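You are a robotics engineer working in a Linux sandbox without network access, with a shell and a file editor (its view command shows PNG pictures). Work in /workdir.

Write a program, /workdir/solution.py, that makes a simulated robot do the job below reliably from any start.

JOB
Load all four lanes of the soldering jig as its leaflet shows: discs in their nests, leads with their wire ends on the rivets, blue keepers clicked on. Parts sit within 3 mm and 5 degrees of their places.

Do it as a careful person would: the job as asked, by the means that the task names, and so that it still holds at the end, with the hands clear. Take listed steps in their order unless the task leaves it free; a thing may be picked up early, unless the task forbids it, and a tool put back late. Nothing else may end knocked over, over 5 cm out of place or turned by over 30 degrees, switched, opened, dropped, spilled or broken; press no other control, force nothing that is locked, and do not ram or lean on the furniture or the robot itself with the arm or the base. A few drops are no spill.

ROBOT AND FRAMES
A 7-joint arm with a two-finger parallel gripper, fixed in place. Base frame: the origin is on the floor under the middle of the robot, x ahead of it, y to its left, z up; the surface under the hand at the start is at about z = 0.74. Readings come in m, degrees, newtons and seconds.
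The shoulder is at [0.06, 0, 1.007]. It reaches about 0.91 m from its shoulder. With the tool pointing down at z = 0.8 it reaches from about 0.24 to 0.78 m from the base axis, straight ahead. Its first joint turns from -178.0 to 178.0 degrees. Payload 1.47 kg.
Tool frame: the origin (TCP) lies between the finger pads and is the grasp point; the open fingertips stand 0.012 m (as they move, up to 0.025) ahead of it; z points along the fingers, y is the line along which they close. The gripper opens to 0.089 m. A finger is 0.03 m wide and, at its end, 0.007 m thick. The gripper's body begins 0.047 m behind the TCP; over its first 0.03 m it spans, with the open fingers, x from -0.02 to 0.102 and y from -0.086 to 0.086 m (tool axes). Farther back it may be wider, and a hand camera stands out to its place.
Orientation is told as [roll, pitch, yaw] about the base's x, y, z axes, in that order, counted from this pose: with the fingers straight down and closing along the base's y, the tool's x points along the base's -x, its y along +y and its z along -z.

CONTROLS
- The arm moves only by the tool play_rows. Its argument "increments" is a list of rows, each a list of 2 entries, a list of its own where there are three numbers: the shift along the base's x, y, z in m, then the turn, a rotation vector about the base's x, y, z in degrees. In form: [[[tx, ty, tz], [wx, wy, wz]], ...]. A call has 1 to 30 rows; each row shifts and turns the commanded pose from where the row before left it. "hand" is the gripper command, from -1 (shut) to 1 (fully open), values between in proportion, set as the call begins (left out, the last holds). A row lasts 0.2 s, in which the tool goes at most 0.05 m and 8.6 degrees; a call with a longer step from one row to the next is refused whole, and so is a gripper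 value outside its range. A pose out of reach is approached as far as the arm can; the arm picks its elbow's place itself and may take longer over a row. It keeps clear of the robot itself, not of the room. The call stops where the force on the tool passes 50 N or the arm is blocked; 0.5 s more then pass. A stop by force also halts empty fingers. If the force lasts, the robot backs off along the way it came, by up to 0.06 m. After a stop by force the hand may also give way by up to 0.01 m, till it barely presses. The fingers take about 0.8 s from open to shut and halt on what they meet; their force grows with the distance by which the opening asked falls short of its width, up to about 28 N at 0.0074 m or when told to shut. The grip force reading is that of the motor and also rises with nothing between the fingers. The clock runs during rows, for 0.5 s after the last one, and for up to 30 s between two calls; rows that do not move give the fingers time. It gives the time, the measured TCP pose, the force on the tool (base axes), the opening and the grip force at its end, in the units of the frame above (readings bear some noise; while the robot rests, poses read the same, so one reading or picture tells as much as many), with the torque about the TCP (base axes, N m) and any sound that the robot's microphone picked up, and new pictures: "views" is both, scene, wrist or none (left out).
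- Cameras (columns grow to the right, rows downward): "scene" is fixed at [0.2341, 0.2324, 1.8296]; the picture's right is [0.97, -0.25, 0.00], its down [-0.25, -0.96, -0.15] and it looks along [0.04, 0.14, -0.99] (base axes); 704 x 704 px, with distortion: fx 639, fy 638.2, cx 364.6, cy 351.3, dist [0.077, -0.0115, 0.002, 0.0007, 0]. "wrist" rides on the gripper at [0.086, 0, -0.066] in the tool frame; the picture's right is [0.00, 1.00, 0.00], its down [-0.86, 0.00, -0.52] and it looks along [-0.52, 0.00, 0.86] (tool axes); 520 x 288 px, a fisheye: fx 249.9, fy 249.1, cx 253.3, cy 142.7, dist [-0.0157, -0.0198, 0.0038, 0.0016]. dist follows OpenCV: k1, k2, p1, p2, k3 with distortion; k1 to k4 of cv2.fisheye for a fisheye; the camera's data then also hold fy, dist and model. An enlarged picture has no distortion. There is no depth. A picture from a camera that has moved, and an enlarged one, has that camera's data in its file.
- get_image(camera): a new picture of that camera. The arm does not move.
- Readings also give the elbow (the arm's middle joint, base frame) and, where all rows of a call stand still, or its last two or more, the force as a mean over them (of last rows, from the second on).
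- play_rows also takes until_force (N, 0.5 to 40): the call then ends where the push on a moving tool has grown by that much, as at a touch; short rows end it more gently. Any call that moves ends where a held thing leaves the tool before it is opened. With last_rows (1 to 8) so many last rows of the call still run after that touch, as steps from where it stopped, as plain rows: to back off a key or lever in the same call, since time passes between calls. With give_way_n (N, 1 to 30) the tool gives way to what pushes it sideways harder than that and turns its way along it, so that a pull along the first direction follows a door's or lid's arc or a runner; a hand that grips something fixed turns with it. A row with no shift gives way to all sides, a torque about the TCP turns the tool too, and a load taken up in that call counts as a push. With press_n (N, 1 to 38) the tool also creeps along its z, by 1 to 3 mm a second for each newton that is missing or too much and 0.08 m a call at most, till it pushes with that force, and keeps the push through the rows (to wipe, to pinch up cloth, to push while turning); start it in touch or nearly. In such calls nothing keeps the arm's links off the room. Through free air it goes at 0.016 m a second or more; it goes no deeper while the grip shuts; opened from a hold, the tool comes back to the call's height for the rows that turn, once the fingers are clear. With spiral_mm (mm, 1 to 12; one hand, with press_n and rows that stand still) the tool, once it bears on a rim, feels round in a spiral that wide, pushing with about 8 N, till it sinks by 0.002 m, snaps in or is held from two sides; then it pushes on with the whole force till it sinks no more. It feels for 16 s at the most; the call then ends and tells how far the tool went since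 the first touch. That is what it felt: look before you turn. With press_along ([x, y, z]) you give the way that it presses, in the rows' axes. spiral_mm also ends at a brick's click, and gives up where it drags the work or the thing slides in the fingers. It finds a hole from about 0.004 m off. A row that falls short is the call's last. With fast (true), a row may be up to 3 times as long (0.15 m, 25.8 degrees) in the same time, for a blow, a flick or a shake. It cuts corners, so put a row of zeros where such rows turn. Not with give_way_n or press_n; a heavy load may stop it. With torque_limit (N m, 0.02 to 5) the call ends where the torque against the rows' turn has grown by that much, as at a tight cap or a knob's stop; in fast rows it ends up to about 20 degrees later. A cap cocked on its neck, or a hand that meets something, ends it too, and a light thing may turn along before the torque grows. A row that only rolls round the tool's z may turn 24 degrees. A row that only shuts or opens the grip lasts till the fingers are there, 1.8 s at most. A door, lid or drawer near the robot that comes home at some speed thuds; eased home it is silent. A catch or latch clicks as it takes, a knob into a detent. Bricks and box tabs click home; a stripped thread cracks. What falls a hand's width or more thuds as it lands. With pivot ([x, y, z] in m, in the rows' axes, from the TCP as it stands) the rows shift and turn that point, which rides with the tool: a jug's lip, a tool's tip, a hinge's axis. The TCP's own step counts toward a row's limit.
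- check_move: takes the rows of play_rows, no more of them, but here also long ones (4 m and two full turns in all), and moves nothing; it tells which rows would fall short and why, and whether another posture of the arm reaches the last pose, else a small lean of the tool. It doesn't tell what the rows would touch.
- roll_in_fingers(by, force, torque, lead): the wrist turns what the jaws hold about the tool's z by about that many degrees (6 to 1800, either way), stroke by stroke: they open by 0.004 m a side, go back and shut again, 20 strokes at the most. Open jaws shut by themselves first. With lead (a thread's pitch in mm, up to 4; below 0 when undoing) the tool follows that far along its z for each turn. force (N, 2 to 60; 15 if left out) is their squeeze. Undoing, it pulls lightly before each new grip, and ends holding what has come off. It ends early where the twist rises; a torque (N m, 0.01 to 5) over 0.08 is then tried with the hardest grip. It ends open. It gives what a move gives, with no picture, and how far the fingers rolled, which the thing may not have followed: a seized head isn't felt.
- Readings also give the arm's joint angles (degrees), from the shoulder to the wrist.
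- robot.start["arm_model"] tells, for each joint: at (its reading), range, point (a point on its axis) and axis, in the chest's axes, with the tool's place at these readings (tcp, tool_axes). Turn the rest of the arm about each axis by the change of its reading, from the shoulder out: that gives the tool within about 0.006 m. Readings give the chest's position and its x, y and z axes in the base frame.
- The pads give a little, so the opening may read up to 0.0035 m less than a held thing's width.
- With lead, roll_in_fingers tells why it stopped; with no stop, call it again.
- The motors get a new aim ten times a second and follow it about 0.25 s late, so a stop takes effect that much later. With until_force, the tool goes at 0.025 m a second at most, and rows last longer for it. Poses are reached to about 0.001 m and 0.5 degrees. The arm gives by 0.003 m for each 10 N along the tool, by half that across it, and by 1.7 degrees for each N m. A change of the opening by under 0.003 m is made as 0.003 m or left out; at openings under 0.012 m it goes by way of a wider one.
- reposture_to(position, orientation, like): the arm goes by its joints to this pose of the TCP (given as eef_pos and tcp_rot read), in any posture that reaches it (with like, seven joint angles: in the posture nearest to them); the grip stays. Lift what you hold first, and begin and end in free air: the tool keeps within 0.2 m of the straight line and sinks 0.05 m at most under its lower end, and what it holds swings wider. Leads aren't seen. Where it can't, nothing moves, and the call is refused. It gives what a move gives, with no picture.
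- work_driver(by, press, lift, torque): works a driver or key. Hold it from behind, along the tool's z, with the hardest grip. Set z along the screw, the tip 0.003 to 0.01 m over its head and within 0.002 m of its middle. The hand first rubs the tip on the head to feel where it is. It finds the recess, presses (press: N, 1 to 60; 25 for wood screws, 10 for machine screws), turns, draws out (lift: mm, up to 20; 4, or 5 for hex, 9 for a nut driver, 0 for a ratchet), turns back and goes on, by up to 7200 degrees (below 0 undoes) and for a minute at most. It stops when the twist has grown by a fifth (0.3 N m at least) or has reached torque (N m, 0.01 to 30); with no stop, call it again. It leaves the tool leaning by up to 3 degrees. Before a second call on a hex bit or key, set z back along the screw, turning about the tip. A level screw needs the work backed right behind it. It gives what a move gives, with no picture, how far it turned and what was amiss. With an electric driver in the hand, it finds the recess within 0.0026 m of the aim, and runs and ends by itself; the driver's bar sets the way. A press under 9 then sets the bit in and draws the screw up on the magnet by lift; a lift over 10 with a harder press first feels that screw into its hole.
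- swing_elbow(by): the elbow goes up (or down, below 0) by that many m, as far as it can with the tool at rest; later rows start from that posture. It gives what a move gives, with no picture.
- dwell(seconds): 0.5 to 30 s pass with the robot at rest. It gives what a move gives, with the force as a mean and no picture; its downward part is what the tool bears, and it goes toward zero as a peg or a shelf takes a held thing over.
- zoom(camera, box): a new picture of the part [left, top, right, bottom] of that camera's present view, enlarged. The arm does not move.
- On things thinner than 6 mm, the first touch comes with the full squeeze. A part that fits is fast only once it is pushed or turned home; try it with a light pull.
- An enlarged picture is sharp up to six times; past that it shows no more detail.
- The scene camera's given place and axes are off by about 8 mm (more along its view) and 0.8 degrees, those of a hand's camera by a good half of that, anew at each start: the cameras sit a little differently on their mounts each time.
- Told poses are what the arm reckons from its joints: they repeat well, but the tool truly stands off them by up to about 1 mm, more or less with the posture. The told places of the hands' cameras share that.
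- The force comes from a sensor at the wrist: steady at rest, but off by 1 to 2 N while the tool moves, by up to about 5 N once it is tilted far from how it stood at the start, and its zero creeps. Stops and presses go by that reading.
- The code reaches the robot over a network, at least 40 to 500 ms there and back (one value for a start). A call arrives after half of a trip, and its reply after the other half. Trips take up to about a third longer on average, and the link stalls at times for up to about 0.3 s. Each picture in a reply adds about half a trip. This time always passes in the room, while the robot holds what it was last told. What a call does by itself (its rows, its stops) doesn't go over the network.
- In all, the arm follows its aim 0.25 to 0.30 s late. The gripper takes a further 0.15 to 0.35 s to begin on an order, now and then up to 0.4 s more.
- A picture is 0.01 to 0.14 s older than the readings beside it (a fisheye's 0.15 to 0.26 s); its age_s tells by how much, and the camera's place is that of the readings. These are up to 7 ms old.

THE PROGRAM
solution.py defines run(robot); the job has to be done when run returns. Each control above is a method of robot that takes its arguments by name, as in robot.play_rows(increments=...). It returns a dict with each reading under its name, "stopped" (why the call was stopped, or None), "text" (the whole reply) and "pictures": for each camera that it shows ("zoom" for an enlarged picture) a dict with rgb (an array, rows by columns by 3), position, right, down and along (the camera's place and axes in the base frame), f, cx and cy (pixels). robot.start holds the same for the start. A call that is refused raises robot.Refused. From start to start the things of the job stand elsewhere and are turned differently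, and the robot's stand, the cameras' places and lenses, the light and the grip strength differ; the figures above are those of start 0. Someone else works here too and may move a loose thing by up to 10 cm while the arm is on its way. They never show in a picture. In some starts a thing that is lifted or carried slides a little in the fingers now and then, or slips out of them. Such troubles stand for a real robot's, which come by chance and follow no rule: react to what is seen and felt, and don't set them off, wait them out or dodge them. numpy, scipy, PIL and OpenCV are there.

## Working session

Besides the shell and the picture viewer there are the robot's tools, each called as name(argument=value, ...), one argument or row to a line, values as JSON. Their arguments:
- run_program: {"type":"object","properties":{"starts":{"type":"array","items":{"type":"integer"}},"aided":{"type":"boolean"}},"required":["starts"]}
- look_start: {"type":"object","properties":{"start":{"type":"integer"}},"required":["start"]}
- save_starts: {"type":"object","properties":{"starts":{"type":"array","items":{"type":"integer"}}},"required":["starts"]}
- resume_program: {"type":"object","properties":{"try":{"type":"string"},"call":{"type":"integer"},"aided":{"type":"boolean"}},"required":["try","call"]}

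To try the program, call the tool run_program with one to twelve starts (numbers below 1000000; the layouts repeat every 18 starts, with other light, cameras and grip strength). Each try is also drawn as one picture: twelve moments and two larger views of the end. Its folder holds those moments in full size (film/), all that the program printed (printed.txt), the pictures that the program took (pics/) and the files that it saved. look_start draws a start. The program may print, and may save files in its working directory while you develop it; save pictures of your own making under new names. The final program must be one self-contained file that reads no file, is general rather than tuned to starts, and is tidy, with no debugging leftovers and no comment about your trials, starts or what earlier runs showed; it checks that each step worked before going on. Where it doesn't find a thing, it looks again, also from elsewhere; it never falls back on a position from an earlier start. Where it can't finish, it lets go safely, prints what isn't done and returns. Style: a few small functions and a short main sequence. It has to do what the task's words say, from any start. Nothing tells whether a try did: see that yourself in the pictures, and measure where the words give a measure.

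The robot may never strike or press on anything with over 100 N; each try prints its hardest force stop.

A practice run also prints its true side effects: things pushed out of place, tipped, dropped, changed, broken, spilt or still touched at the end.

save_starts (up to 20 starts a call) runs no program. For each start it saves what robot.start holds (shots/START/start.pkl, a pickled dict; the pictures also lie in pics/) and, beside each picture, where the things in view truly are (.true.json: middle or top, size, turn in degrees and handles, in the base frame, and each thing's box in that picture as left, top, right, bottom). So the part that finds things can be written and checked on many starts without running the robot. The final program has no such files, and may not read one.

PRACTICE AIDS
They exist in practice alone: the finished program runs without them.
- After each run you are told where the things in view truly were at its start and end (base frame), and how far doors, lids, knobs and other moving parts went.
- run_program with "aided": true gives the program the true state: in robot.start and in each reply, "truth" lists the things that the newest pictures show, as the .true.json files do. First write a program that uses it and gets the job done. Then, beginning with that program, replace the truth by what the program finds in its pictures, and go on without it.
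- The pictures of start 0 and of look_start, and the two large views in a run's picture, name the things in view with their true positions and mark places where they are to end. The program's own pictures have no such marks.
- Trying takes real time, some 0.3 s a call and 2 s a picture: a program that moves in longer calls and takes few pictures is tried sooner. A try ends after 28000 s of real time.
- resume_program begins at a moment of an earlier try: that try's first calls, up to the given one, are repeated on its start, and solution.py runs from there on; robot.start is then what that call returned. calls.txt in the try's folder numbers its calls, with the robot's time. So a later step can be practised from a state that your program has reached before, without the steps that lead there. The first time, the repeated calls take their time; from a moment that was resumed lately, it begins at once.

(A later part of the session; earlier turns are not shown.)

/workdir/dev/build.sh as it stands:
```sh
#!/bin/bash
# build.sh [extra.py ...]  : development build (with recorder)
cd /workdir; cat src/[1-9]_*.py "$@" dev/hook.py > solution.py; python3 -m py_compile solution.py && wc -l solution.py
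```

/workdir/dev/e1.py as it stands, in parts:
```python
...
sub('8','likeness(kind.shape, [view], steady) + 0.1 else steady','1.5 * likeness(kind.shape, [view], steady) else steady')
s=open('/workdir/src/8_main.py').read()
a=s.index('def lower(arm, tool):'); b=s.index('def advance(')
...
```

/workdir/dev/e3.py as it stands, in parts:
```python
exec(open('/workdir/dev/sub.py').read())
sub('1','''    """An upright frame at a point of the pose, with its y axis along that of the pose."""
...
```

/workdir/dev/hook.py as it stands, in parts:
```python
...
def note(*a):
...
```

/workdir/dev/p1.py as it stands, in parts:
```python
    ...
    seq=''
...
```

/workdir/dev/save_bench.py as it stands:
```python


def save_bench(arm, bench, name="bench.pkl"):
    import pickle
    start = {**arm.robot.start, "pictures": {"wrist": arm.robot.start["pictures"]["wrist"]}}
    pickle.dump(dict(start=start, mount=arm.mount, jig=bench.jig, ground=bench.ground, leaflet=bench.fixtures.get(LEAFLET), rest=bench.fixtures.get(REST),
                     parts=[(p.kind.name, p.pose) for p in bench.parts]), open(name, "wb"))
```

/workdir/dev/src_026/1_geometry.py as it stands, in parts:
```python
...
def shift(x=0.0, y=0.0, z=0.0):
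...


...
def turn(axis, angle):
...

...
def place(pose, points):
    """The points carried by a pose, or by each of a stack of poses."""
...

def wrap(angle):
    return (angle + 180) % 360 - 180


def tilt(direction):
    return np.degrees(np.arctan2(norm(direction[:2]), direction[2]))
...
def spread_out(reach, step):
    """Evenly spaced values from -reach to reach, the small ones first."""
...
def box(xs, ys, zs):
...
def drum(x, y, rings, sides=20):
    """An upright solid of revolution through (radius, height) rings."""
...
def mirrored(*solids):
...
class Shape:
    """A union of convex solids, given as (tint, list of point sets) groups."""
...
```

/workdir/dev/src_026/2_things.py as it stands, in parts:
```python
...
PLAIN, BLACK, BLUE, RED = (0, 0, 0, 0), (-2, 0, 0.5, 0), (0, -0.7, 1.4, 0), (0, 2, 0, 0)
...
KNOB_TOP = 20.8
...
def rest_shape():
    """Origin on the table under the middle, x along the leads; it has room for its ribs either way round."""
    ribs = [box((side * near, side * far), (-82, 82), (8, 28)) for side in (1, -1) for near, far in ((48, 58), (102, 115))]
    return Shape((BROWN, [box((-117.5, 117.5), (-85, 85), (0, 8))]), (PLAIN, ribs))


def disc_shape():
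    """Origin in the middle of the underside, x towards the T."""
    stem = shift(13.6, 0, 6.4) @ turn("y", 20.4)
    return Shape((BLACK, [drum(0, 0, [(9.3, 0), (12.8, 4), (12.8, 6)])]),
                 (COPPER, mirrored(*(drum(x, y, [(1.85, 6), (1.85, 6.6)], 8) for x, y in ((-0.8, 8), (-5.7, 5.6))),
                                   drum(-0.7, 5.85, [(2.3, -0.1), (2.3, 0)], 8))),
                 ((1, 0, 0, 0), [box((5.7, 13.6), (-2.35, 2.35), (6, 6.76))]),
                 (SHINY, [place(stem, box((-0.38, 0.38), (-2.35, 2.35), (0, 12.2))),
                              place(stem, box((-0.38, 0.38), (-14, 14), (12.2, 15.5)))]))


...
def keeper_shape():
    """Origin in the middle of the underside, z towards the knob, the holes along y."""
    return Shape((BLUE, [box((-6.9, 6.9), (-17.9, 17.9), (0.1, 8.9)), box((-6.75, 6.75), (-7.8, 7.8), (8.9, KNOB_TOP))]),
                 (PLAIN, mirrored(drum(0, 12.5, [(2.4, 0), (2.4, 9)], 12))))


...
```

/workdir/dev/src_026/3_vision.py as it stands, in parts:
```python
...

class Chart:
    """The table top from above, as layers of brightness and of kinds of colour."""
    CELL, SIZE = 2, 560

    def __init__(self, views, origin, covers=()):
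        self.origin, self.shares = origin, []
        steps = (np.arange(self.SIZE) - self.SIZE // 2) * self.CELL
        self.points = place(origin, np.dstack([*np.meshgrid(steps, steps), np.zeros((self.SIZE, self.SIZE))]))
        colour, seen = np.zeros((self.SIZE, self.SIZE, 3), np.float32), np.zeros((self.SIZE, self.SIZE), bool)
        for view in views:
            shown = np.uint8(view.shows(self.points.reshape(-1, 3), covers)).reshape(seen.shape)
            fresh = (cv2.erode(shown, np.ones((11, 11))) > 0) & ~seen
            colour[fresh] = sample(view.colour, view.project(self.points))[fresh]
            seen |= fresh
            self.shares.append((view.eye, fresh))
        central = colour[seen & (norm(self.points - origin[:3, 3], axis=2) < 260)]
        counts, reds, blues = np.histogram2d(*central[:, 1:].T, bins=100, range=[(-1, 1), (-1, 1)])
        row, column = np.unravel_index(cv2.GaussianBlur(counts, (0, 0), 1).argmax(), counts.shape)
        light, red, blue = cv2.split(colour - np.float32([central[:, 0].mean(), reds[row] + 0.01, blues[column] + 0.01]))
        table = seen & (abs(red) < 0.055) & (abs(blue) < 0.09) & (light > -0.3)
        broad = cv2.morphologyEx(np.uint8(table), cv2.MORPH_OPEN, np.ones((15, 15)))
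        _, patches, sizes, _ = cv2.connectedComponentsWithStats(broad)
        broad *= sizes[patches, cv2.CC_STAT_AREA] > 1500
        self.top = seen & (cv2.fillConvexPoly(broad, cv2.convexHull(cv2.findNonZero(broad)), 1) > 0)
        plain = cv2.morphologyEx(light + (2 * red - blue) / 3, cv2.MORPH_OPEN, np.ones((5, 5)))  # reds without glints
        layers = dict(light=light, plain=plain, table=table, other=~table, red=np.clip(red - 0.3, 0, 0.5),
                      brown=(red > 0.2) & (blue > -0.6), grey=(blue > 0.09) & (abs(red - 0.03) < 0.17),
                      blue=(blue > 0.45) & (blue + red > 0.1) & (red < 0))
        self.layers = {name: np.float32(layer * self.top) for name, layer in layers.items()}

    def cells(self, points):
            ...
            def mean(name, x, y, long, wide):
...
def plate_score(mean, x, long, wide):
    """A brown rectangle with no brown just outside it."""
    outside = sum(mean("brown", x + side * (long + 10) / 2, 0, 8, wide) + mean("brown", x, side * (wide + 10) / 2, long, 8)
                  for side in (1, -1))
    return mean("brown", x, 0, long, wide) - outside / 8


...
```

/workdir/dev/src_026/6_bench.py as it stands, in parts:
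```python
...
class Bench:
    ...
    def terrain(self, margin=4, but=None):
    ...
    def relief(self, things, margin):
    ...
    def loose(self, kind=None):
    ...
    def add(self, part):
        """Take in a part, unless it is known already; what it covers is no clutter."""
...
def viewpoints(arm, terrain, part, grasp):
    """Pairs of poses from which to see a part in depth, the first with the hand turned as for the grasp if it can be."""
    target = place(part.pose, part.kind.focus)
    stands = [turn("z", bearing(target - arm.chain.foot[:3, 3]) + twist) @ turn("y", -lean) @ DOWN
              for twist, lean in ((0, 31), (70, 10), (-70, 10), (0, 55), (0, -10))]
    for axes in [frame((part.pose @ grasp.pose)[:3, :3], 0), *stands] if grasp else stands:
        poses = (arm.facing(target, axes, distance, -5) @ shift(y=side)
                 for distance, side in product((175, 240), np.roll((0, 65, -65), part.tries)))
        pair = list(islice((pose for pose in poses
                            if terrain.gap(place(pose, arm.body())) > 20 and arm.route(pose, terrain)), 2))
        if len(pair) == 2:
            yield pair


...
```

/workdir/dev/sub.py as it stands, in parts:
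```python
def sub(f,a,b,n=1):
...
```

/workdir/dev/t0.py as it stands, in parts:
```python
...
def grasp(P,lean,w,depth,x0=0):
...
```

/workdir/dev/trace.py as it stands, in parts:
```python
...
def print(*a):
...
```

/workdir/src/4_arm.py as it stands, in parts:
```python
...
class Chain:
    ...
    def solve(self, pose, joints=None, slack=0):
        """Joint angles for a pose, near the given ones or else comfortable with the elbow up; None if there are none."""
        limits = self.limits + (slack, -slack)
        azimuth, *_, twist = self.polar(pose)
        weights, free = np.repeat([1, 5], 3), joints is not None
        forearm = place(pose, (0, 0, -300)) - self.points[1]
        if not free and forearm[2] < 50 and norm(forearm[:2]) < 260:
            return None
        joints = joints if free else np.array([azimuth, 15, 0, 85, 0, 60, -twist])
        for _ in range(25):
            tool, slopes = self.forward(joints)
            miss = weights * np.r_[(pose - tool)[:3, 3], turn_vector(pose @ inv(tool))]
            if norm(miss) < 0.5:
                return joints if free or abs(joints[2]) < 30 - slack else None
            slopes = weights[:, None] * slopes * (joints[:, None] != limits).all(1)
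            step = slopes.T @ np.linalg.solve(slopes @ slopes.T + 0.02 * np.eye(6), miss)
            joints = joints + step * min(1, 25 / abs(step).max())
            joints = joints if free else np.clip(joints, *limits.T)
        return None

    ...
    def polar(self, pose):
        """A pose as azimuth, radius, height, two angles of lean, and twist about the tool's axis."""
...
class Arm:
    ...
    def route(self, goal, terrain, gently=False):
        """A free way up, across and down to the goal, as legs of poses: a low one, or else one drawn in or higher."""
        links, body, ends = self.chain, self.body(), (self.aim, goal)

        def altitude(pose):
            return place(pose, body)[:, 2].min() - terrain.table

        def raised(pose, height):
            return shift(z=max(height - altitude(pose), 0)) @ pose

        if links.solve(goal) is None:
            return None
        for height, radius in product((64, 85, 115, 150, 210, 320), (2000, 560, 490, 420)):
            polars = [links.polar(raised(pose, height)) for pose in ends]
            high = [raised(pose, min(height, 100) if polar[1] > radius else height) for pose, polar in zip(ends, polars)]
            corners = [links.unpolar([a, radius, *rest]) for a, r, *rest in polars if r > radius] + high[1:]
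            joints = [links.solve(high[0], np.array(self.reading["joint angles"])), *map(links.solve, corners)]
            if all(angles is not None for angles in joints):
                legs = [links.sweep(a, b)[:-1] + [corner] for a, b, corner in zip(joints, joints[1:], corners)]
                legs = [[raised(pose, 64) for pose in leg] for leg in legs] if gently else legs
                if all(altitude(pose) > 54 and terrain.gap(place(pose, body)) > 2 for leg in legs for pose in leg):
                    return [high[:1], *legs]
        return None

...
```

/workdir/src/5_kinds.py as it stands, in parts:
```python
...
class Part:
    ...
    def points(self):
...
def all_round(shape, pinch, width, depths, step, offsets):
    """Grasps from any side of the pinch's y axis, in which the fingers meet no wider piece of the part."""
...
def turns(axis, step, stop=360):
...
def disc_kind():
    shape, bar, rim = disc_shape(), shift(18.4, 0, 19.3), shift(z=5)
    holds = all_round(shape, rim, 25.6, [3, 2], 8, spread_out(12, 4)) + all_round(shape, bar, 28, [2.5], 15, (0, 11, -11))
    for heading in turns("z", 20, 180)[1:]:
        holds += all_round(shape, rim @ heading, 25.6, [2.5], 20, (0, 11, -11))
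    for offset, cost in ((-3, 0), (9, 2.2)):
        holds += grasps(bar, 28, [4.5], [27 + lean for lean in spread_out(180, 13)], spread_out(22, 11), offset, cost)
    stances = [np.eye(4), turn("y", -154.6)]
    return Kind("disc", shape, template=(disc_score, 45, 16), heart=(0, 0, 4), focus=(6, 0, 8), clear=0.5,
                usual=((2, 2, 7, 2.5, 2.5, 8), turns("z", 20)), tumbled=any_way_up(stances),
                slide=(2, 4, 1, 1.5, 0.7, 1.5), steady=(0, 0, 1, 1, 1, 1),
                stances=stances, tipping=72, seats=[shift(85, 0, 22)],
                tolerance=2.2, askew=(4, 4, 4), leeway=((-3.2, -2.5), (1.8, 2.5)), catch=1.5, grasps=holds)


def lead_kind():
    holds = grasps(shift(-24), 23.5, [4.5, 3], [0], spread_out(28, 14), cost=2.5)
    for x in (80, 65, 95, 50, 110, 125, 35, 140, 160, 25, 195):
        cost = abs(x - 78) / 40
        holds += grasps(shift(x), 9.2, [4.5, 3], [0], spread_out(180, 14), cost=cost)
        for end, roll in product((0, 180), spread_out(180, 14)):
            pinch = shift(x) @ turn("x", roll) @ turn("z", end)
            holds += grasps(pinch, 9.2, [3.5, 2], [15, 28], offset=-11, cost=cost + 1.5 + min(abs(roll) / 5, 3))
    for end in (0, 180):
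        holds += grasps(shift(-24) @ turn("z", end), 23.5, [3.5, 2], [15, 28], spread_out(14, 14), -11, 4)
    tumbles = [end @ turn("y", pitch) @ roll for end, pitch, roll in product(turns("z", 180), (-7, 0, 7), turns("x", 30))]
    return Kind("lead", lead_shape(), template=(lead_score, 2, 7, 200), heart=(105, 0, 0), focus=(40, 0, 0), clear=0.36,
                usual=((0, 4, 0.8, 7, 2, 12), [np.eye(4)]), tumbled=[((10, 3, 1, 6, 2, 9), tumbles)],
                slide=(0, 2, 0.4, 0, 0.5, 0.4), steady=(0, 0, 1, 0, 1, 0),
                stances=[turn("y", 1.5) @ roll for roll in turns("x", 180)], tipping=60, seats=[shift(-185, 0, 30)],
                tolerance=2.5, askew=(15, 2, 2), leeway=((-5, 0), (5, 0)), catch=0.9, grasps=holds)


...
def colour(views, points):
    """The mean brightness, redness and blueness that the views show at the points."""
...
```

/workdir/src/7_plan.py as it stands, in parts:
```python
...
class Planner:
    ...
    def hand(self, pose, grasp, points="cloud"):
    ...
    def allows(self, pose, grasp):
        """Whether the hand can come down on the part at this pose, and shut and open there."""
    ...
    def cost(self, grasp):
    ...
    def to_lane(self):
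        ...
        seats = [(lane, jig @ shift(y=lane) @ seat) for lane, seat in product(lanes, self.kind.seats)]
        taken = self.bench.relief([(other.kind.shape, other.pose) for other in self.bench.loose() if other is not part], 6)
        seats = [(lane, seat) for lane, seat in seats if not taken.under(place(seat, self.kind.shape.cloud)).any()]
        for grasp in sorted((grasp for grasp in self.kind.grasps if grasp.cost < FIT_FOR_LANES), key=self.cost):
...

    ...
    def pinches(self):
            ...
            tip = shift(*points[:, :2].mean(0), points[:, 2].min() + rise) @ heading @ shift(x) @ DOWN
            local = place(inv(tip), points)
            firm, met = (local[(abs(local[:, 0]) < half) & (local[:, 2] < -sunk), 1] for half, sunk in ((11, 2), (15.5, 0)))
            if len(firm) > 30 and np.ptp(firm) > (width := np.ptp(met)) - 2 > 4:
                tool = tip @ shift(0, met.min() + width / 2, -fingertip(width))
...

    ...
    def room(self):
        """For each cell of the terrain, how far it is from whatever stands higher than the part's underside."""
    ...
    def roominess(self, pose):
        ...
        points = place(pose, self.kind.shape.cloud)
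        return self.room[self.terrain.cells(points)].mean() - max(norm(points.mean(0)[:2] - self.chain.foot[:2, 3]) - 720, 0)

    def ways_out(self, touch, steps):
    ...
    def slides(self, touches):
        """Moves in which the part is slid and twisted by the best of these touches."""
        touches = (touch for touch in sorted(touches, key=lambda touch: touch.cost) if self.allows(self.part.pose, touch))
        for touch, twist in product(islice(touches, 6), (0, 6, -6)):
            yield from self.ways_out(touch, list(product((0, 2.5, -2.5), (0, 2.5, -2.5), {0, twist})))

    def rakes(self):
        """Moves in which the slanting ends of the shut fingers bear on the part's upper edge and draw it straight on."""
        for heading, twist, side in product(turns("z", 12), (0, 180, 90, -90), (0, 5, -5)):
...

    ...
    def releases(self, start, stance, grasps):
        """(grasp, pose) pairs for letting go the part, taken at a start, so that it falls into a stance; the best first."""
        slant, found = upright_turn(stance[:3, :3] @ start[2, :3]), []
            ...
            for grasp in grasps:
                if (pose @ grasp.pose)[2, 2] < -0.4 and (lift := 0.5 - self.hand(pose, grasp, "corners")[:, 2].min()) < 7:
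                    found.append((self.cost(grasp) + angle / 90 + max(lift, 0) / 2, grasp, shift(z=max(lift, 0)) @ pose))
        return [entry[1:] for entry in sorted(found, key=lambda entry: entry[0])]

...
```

View /workdir/dev/a.png

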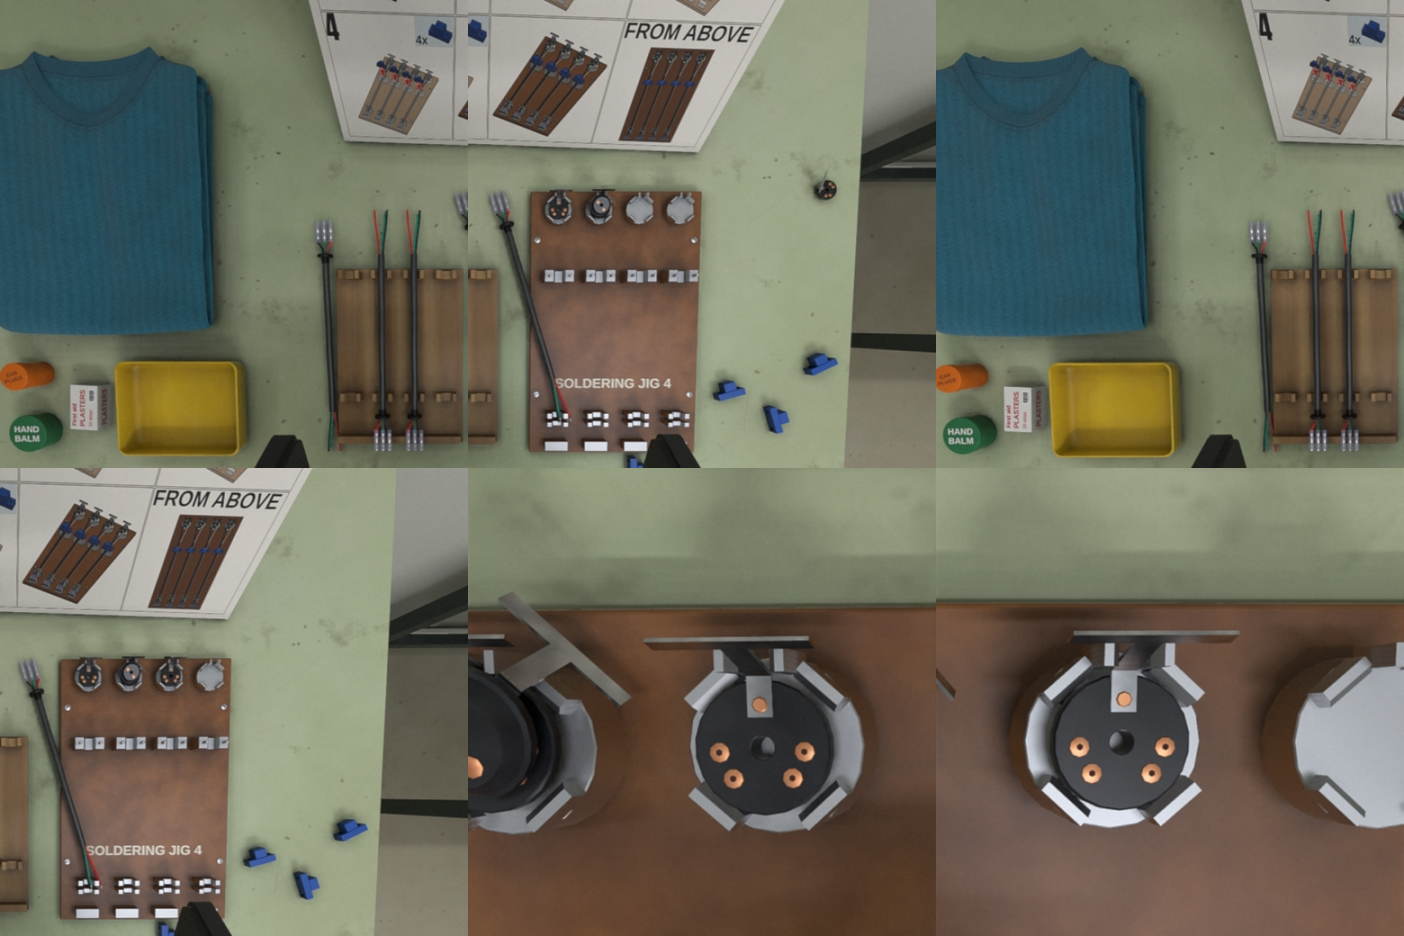

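```bash
cd /workdir; cp -r src dev/src_028; cat dev/sub.py; python3 - <<'E'
import re
exec(open('/workdir/dev/sub.py').read())
p='/workdir/src/8_main.py'
s=open(p).read()
s=''.join(l for l in s.splitlines(True) if 'note(' not in l)
open(p,'w').write(s)
sub('3','''        central = colour[seen & (norm(self.points - origin[:3, 3], axis=2) < 260)]
        counts, reds, blues = np.histogram2d(*central[:, 1:].T, bins=100, range=[(-1, 1), (-1, 1)])
        row, column = np.unravel_index(cv2.GaussianBlur(counts, (0, 0), 1).argmax(), counts.shape)
        light, red, blue = cv2.split(colour - np.float32([central[:, 0].mean(), reds[row] + 0.01, blues[column] + 0.01]))
        table = seen & (abs(red) < 0.055) & (abs(blue) < 0.09) & (light > -0.3)
        broad = cv2.morphologyEx(np.uint8(table), cv2.MORPH_OPEN, np.ones((15, 15)))
        _, patches, sizes, _ = cv2.connectedComponentsWithStats(broad)
        broad *= sizes[patches, cv2.CC_STAT_AREA] > 1500
        self.top = seen & (cv2.fillConvexPoly(broad, cv2.convexHull(cv2.findNonZero(broad)), 1) > 0)
''','''        central = seen & (norm(self.points - origin[:3, 3], axis=2) < 260)
        light, red, blue = cv2.split(colour - commonest(colour[central]))
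        table = seen & (abs(red) < 0.055) & (abs(blue) < 0.09) & (light > -0.3)
        self.top = seen & expanse(table)
''')
sub('3','''class Chart:
''','''def commonest(colours):
    """The mean brightness of the colours, with their most frequent redness and blueness."""
    counts, reds, blues = np.histogram2d(*colours[:, 1:].T, bins=100, range=[(-1, 1), (-1, 1)])
    row, column = np.unravel_index(cv2.GaussianBlur(counts, (0, 0), 1).argmax(), counts.shape)
    return np.float32([colours[:, 0].sum() / max(len(colours), 1), reds[row] + 0.01, blues[column] + 0.01])


def expanse(table):
    """The convex area that the broad patches of bare table span."""
    broad = cv2.morphologyEx(np.uint8(table), cv2.MORPH_OPEN, np.ones((15, 15)))
    _, patches, sizes, _ = cv2.connectedComponentsWithStats(broad)
    broad *= sizes[patches, cv2.CC_STAT_AREA] > 1500
    if broad.any():
        cv2.fillConvexPoly(broad, cv2.convexHull(cv2.findNonZero(broad)), 1)
    return broad > 0


class Chart:
''')
sub('2','''                              place(stem, box((-0.38, 0.38), (-14, 14), (12.2, 15.5)))]))''','''                          place(stem, box((-0.38, 0.38), (-14, 14), (12.2, 15.5)))]))''')
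E
grep -n "note(" src/*.py; cat src/[1-8]_*.py > /tmp/final.py; awk 'length>120' /tmp/final.py | wc -l; awk '{ if (length>m) m=length } END {print m}' /tmp/final.py; python3 -m pyflakes /tmp/final.py 2>&1 | head; awk 'length>120 {print FILENAME":"FNR": "length}' src/*.py
```

```text
def sub(f,a,b,n=1):
    f='/workdir/'+f if '/' in f else __import__('glob').glob('/workdir/src/%s_*.py'%f)[0]
    s=open(f).read(); assert a in s,(f,a); open(f,'w').write(s.replace(a,b) if n==0 else s.replace(a,b,n))
16
125
python3.13: No module named pyflakes
src/2_things.py:34: 123
src/2_things.py:64: 121
src/3_vision.py:224: 123
src/4_arm.py:30: 121
src/4_arm.py:167: 121
src/5_kinds.py:85: 122
src/5_kinds.py:108: 122
src/6_bench.py:202: 121
src/7_plan.py:64: 123
src/7_plan.py:102: 124
src/7_plan.py:118: 125
src/7_plan.py:135: 122
src/7_plan.py:140: 121
src/7_plan.py:182: 124
src/7_plan.py:188: 122
src/7_plan.py:189: 121
```

```bash
cd /workdir; python3 - <<'E'
exec(open('/workdir/dev/sub.py').read())
sub('2','''    ribs = [box((side * near, side * far), (-82, 82), (8, 28)) for side in (1, -1) for near, far in ((48, 58), (102, 115))]
''','''    ribs = [box(xs, (-82, 82), (8, 28)) for xs in ((48, 58), (102, 115), (-48, -58), (-102, -115))]
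''')
sub('2','''    return Shape((BLUE, [box((-6.9, 6.9), (-17.9, 17.9), (0.1, 8.9)), box((-6.75, 6.75), (-7.8, 7.8), (8.9, KNOB_TOP))]),
                 (PLAIN, mirrored(drum(0, 12.5, [(2.4, 0), (2.4, 9)], 12))))
''','''    bar, knob = box((-6.9, 6.9), (-17.9, 17.9), (0.1, 8.9)), box((-6.75, 6.75), (-7.8, 7.8), (8.9, KNOB_TOP))
    return Shape((BLUE, [bar, knob]), (PLAIN, mirrored(drum(0, 12.5, [(2.4, 0), (2.4, 9)], 12))))
''')
sub('3','''    outside = sum(mean("brown", x + side * (long + 10) / 2, 0, 8, wide) + mean("brown", x, side * (wide + 10) / 2, long, 8)
                  for side in (1, -1))
''','''    outside = sum(mean("brown", x + side * (long + 10) / 2, 0, 8, wide)
                  + mean("brown", x, side * (wide + 10) / 2, long, 8) for side in (1, -1))
''')
sub('4','''"""Joint angles for a pose, near the given ones or else comfortable with the elbow up; None if there are none."""''','''"""Joint angles for a pose, if there are any: near the given ones, or else comfortable with the elbow up."""''')
sub('4','''            high = [raised(pose, min(height, 100) if polar[1] > radius else height) for pose, polar in zip(ends, polars)]
''','''            high = [raised(end, min(height, 100) if polar[1] > radius else height) for end, polar in zip(ends, polars)]
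''')
sub('5','''    holds = all_round(shape, rim, 25.6, [3, 2], 8, spread_out(12, 4)) + all_round(shape, bar, 28, [2.5], 15, (0, 11, -11))
''','''    holds = all_round(shape, rim, 25.6, [3, 2], 8, spread_out(12, 4))
    holds += all_round(shape, bar, 28, [2.5], 15, (0, 11, -11))
''')
sub('5','''    tumbles = [end @ turn("y", pitch) @ roll for end, pitch, roll in product(turns("z", 180), (-7, 0, 7), turns("x", 30))]
''','''    tumbles = [end @ turn("y", dip) @ roll for end, dip, roll in product(turns("z", 180), (-7, 0, 7), turns("x", 30))]
''')
sub('6','''"""Pairs of poses from which to see a part in depth, the first with the hand turned as for the grasp if it can be."""''','''"""Pairs of poses from which to see a part in depth; if possible, the first has the hand turned as for the grasp."""''')
sub('7','''        taken = self.bench.relief([(other.kind.shape, other.pose) for other in self.bench.loose() if other is not part], 6)
''','''        others = [(other.kind.shape, other.pose) for other in self.bench.loose() if other is not part]
        taken = self.bench.relief(others, 6)
''')
sub('7','''            local = place(inv(tip), points)
            firm, met = (local[(abs(local[:, 0]) < half) & (local[:, 2] < -sunk), 1] for half, sunk in ((11, 2), (15.5, 0)))
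''','''            along, across, depth = place(inv(tip), points).T
            firm, met = across[(abs(along) < 11) & (depth < -2)], across[(abs(along) < 15.5) & (depth < 0)]
''')
sub('7','''        return self.room[self.terrain.cells(points)].mean() - max(norm(points.mean(0)[:2] - self.chain.foot[:2, 3]) - 720, 0)
''','''        radius = norm(points.mean(0)[:2] - self.chain.foot[:2, 3])
        return self.room[self.terrain.cells(points)].mean() - max(radius - 720, 0)
''')
sub('7','''        touches = (touch for touch in sorted(touches, key=lambda touch: touch.cost) if self.allows(self.part.pose, touch))
        for touch, twist in product(islice(touches, 6), (0, 6, -6)):
''','''        ranked = sorted(touches, key=lambda touch: touch.cost)
        allowed = (touch for touch in ranked if self.allows(self.part.pose, touch))
        for touch, twist in product(islice(allowed, 6), (0, 6, -6)):
''')
sub('7','''"""Moves in which the slanting ends of the shut fingers bear on the part's upper edge and draw it straight on."""''','''"""Moves in which the slanting ends of the shut fingers bear on the part's upper edge and draw it along."""''')
sub('7','''"""(grasp, pose) pairs for letting go the part, taken at a start, so that it falls into a stance; the best first."""''','''"""(grasp, pose) pairs that let the part, taken at a start, fall into a stance; the best first."""''')
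sub('7','''                if (pose @ grasp.pose)[2, 2] < -0.4 and (lift := 0.5 - self.hand(pose, grasp, "corners")[:, 2].min()) < 7:
                    found.append((self.cost(grasp) + angle / 90 + max(lift, 0) / 2, grasp, shift(z=max(lift, 0)) @ pose))
''','''                if (pose @ grasp.pose)[2, 2] < -0.4:
                    if (lift := max(0.5 - self.hand(pose, grasp, "corners")[:, 2].min(), 0)) < 7:
                        found.append((self.cost(grasp) + angle / 90 + lift / 2, grasp, shift(z=lift) @ pose))
''')
E
awk 'length>120 {print FILENAME":"FNR": "length}' src/*.py; cat src/[1-8]_*.py > /tmp/final.py; python3 - <<'E'
import ast,re
s=open('/tmp/final.py').read(); t=ast.parse(s)
names=set()
for n in ast.walk(t):
    if isinstance(n,(ast.FunctionDef,ast.ClassDef)): names.add(n.name)
    if isinstance(n,(ast.Import,ast.ImportFrom)): names|={a.asname or a.name for a in n.names}
for n in t.body:
    if isinstance(n,ast.Assign): names|={x.id for x in ast.walk(n) if isinstance(x,ast.Name) and isinstance(x.ctx,ast.Store)}
print([n for n in names if len(re.findall(r'\b%s\b'%n,s))<2])
E
export OMP_NUM_THREADS=1 OPENBLAS_NUM_THREADS=1; timeout 500 python3 dev/p1.py q 0 5 11 | tail -8; dev/build.sh dev/save_bench.py dev/trace.py
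```

```text
['run', 'wrap']
   2.8s lead0 c2.8 o14 lane None pick [731   2  -9 -75] put [437   8  -5 -31] at [ -99 -151] tilt 1
   3.1s lead3 c5.4 o14 lane None pick [795 -15 -23 -68] put [436   0 -28 -35] at [ -99 -151] tilt 1
   0.8s keeper5 c3.3 o14 lane None pick [ 499  -11   10 -131] put [544   0 -15   0] at [  99 -158] tilt 89
   0.6s keeper5 c3.6 o14 lane None pick [531   0 -60   0] put [536   0   8   0] at [  73 -168] tilt 0
   DDDdDlLLlLlLkKkkKkKkK
11
   0.2s disc10 c1.3 o14 lane -26 pick [664   1   1 148] put [640   0  -1  -6] at [ 85 -26] tilt 0
   DDDDLLLLkKkKkKkK
1726 solution.py
```

```bash
cd /workdir; python3 - <<'E'
exec(open('/workdir/dev/sub.py').read())
sub('1','''def wrap(angle):
    return (angle + 180) % 360 - 180


''','')
sub('6','''"""Pairs of poses from which to see a part in depth; if possible, the first has the hand turned as for the grasp."""''','''"""Pairs of poses from which to see a part in depth, first with the hand turned as for the grasp."""''')
E
echo 'def wrap(a): return (a+180)%360-180' >> dev/lib.py; grep -n "[^_]wrap(" dev/trace.py dev/hook.py dev/drops*.py src/*.py; awk 'length>120 {print FILENAME":"FNR": "length}' src/*.py; dev/build.sh dev/save_bench.py dev/trace.py
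```

```text
1722 solution.py
```

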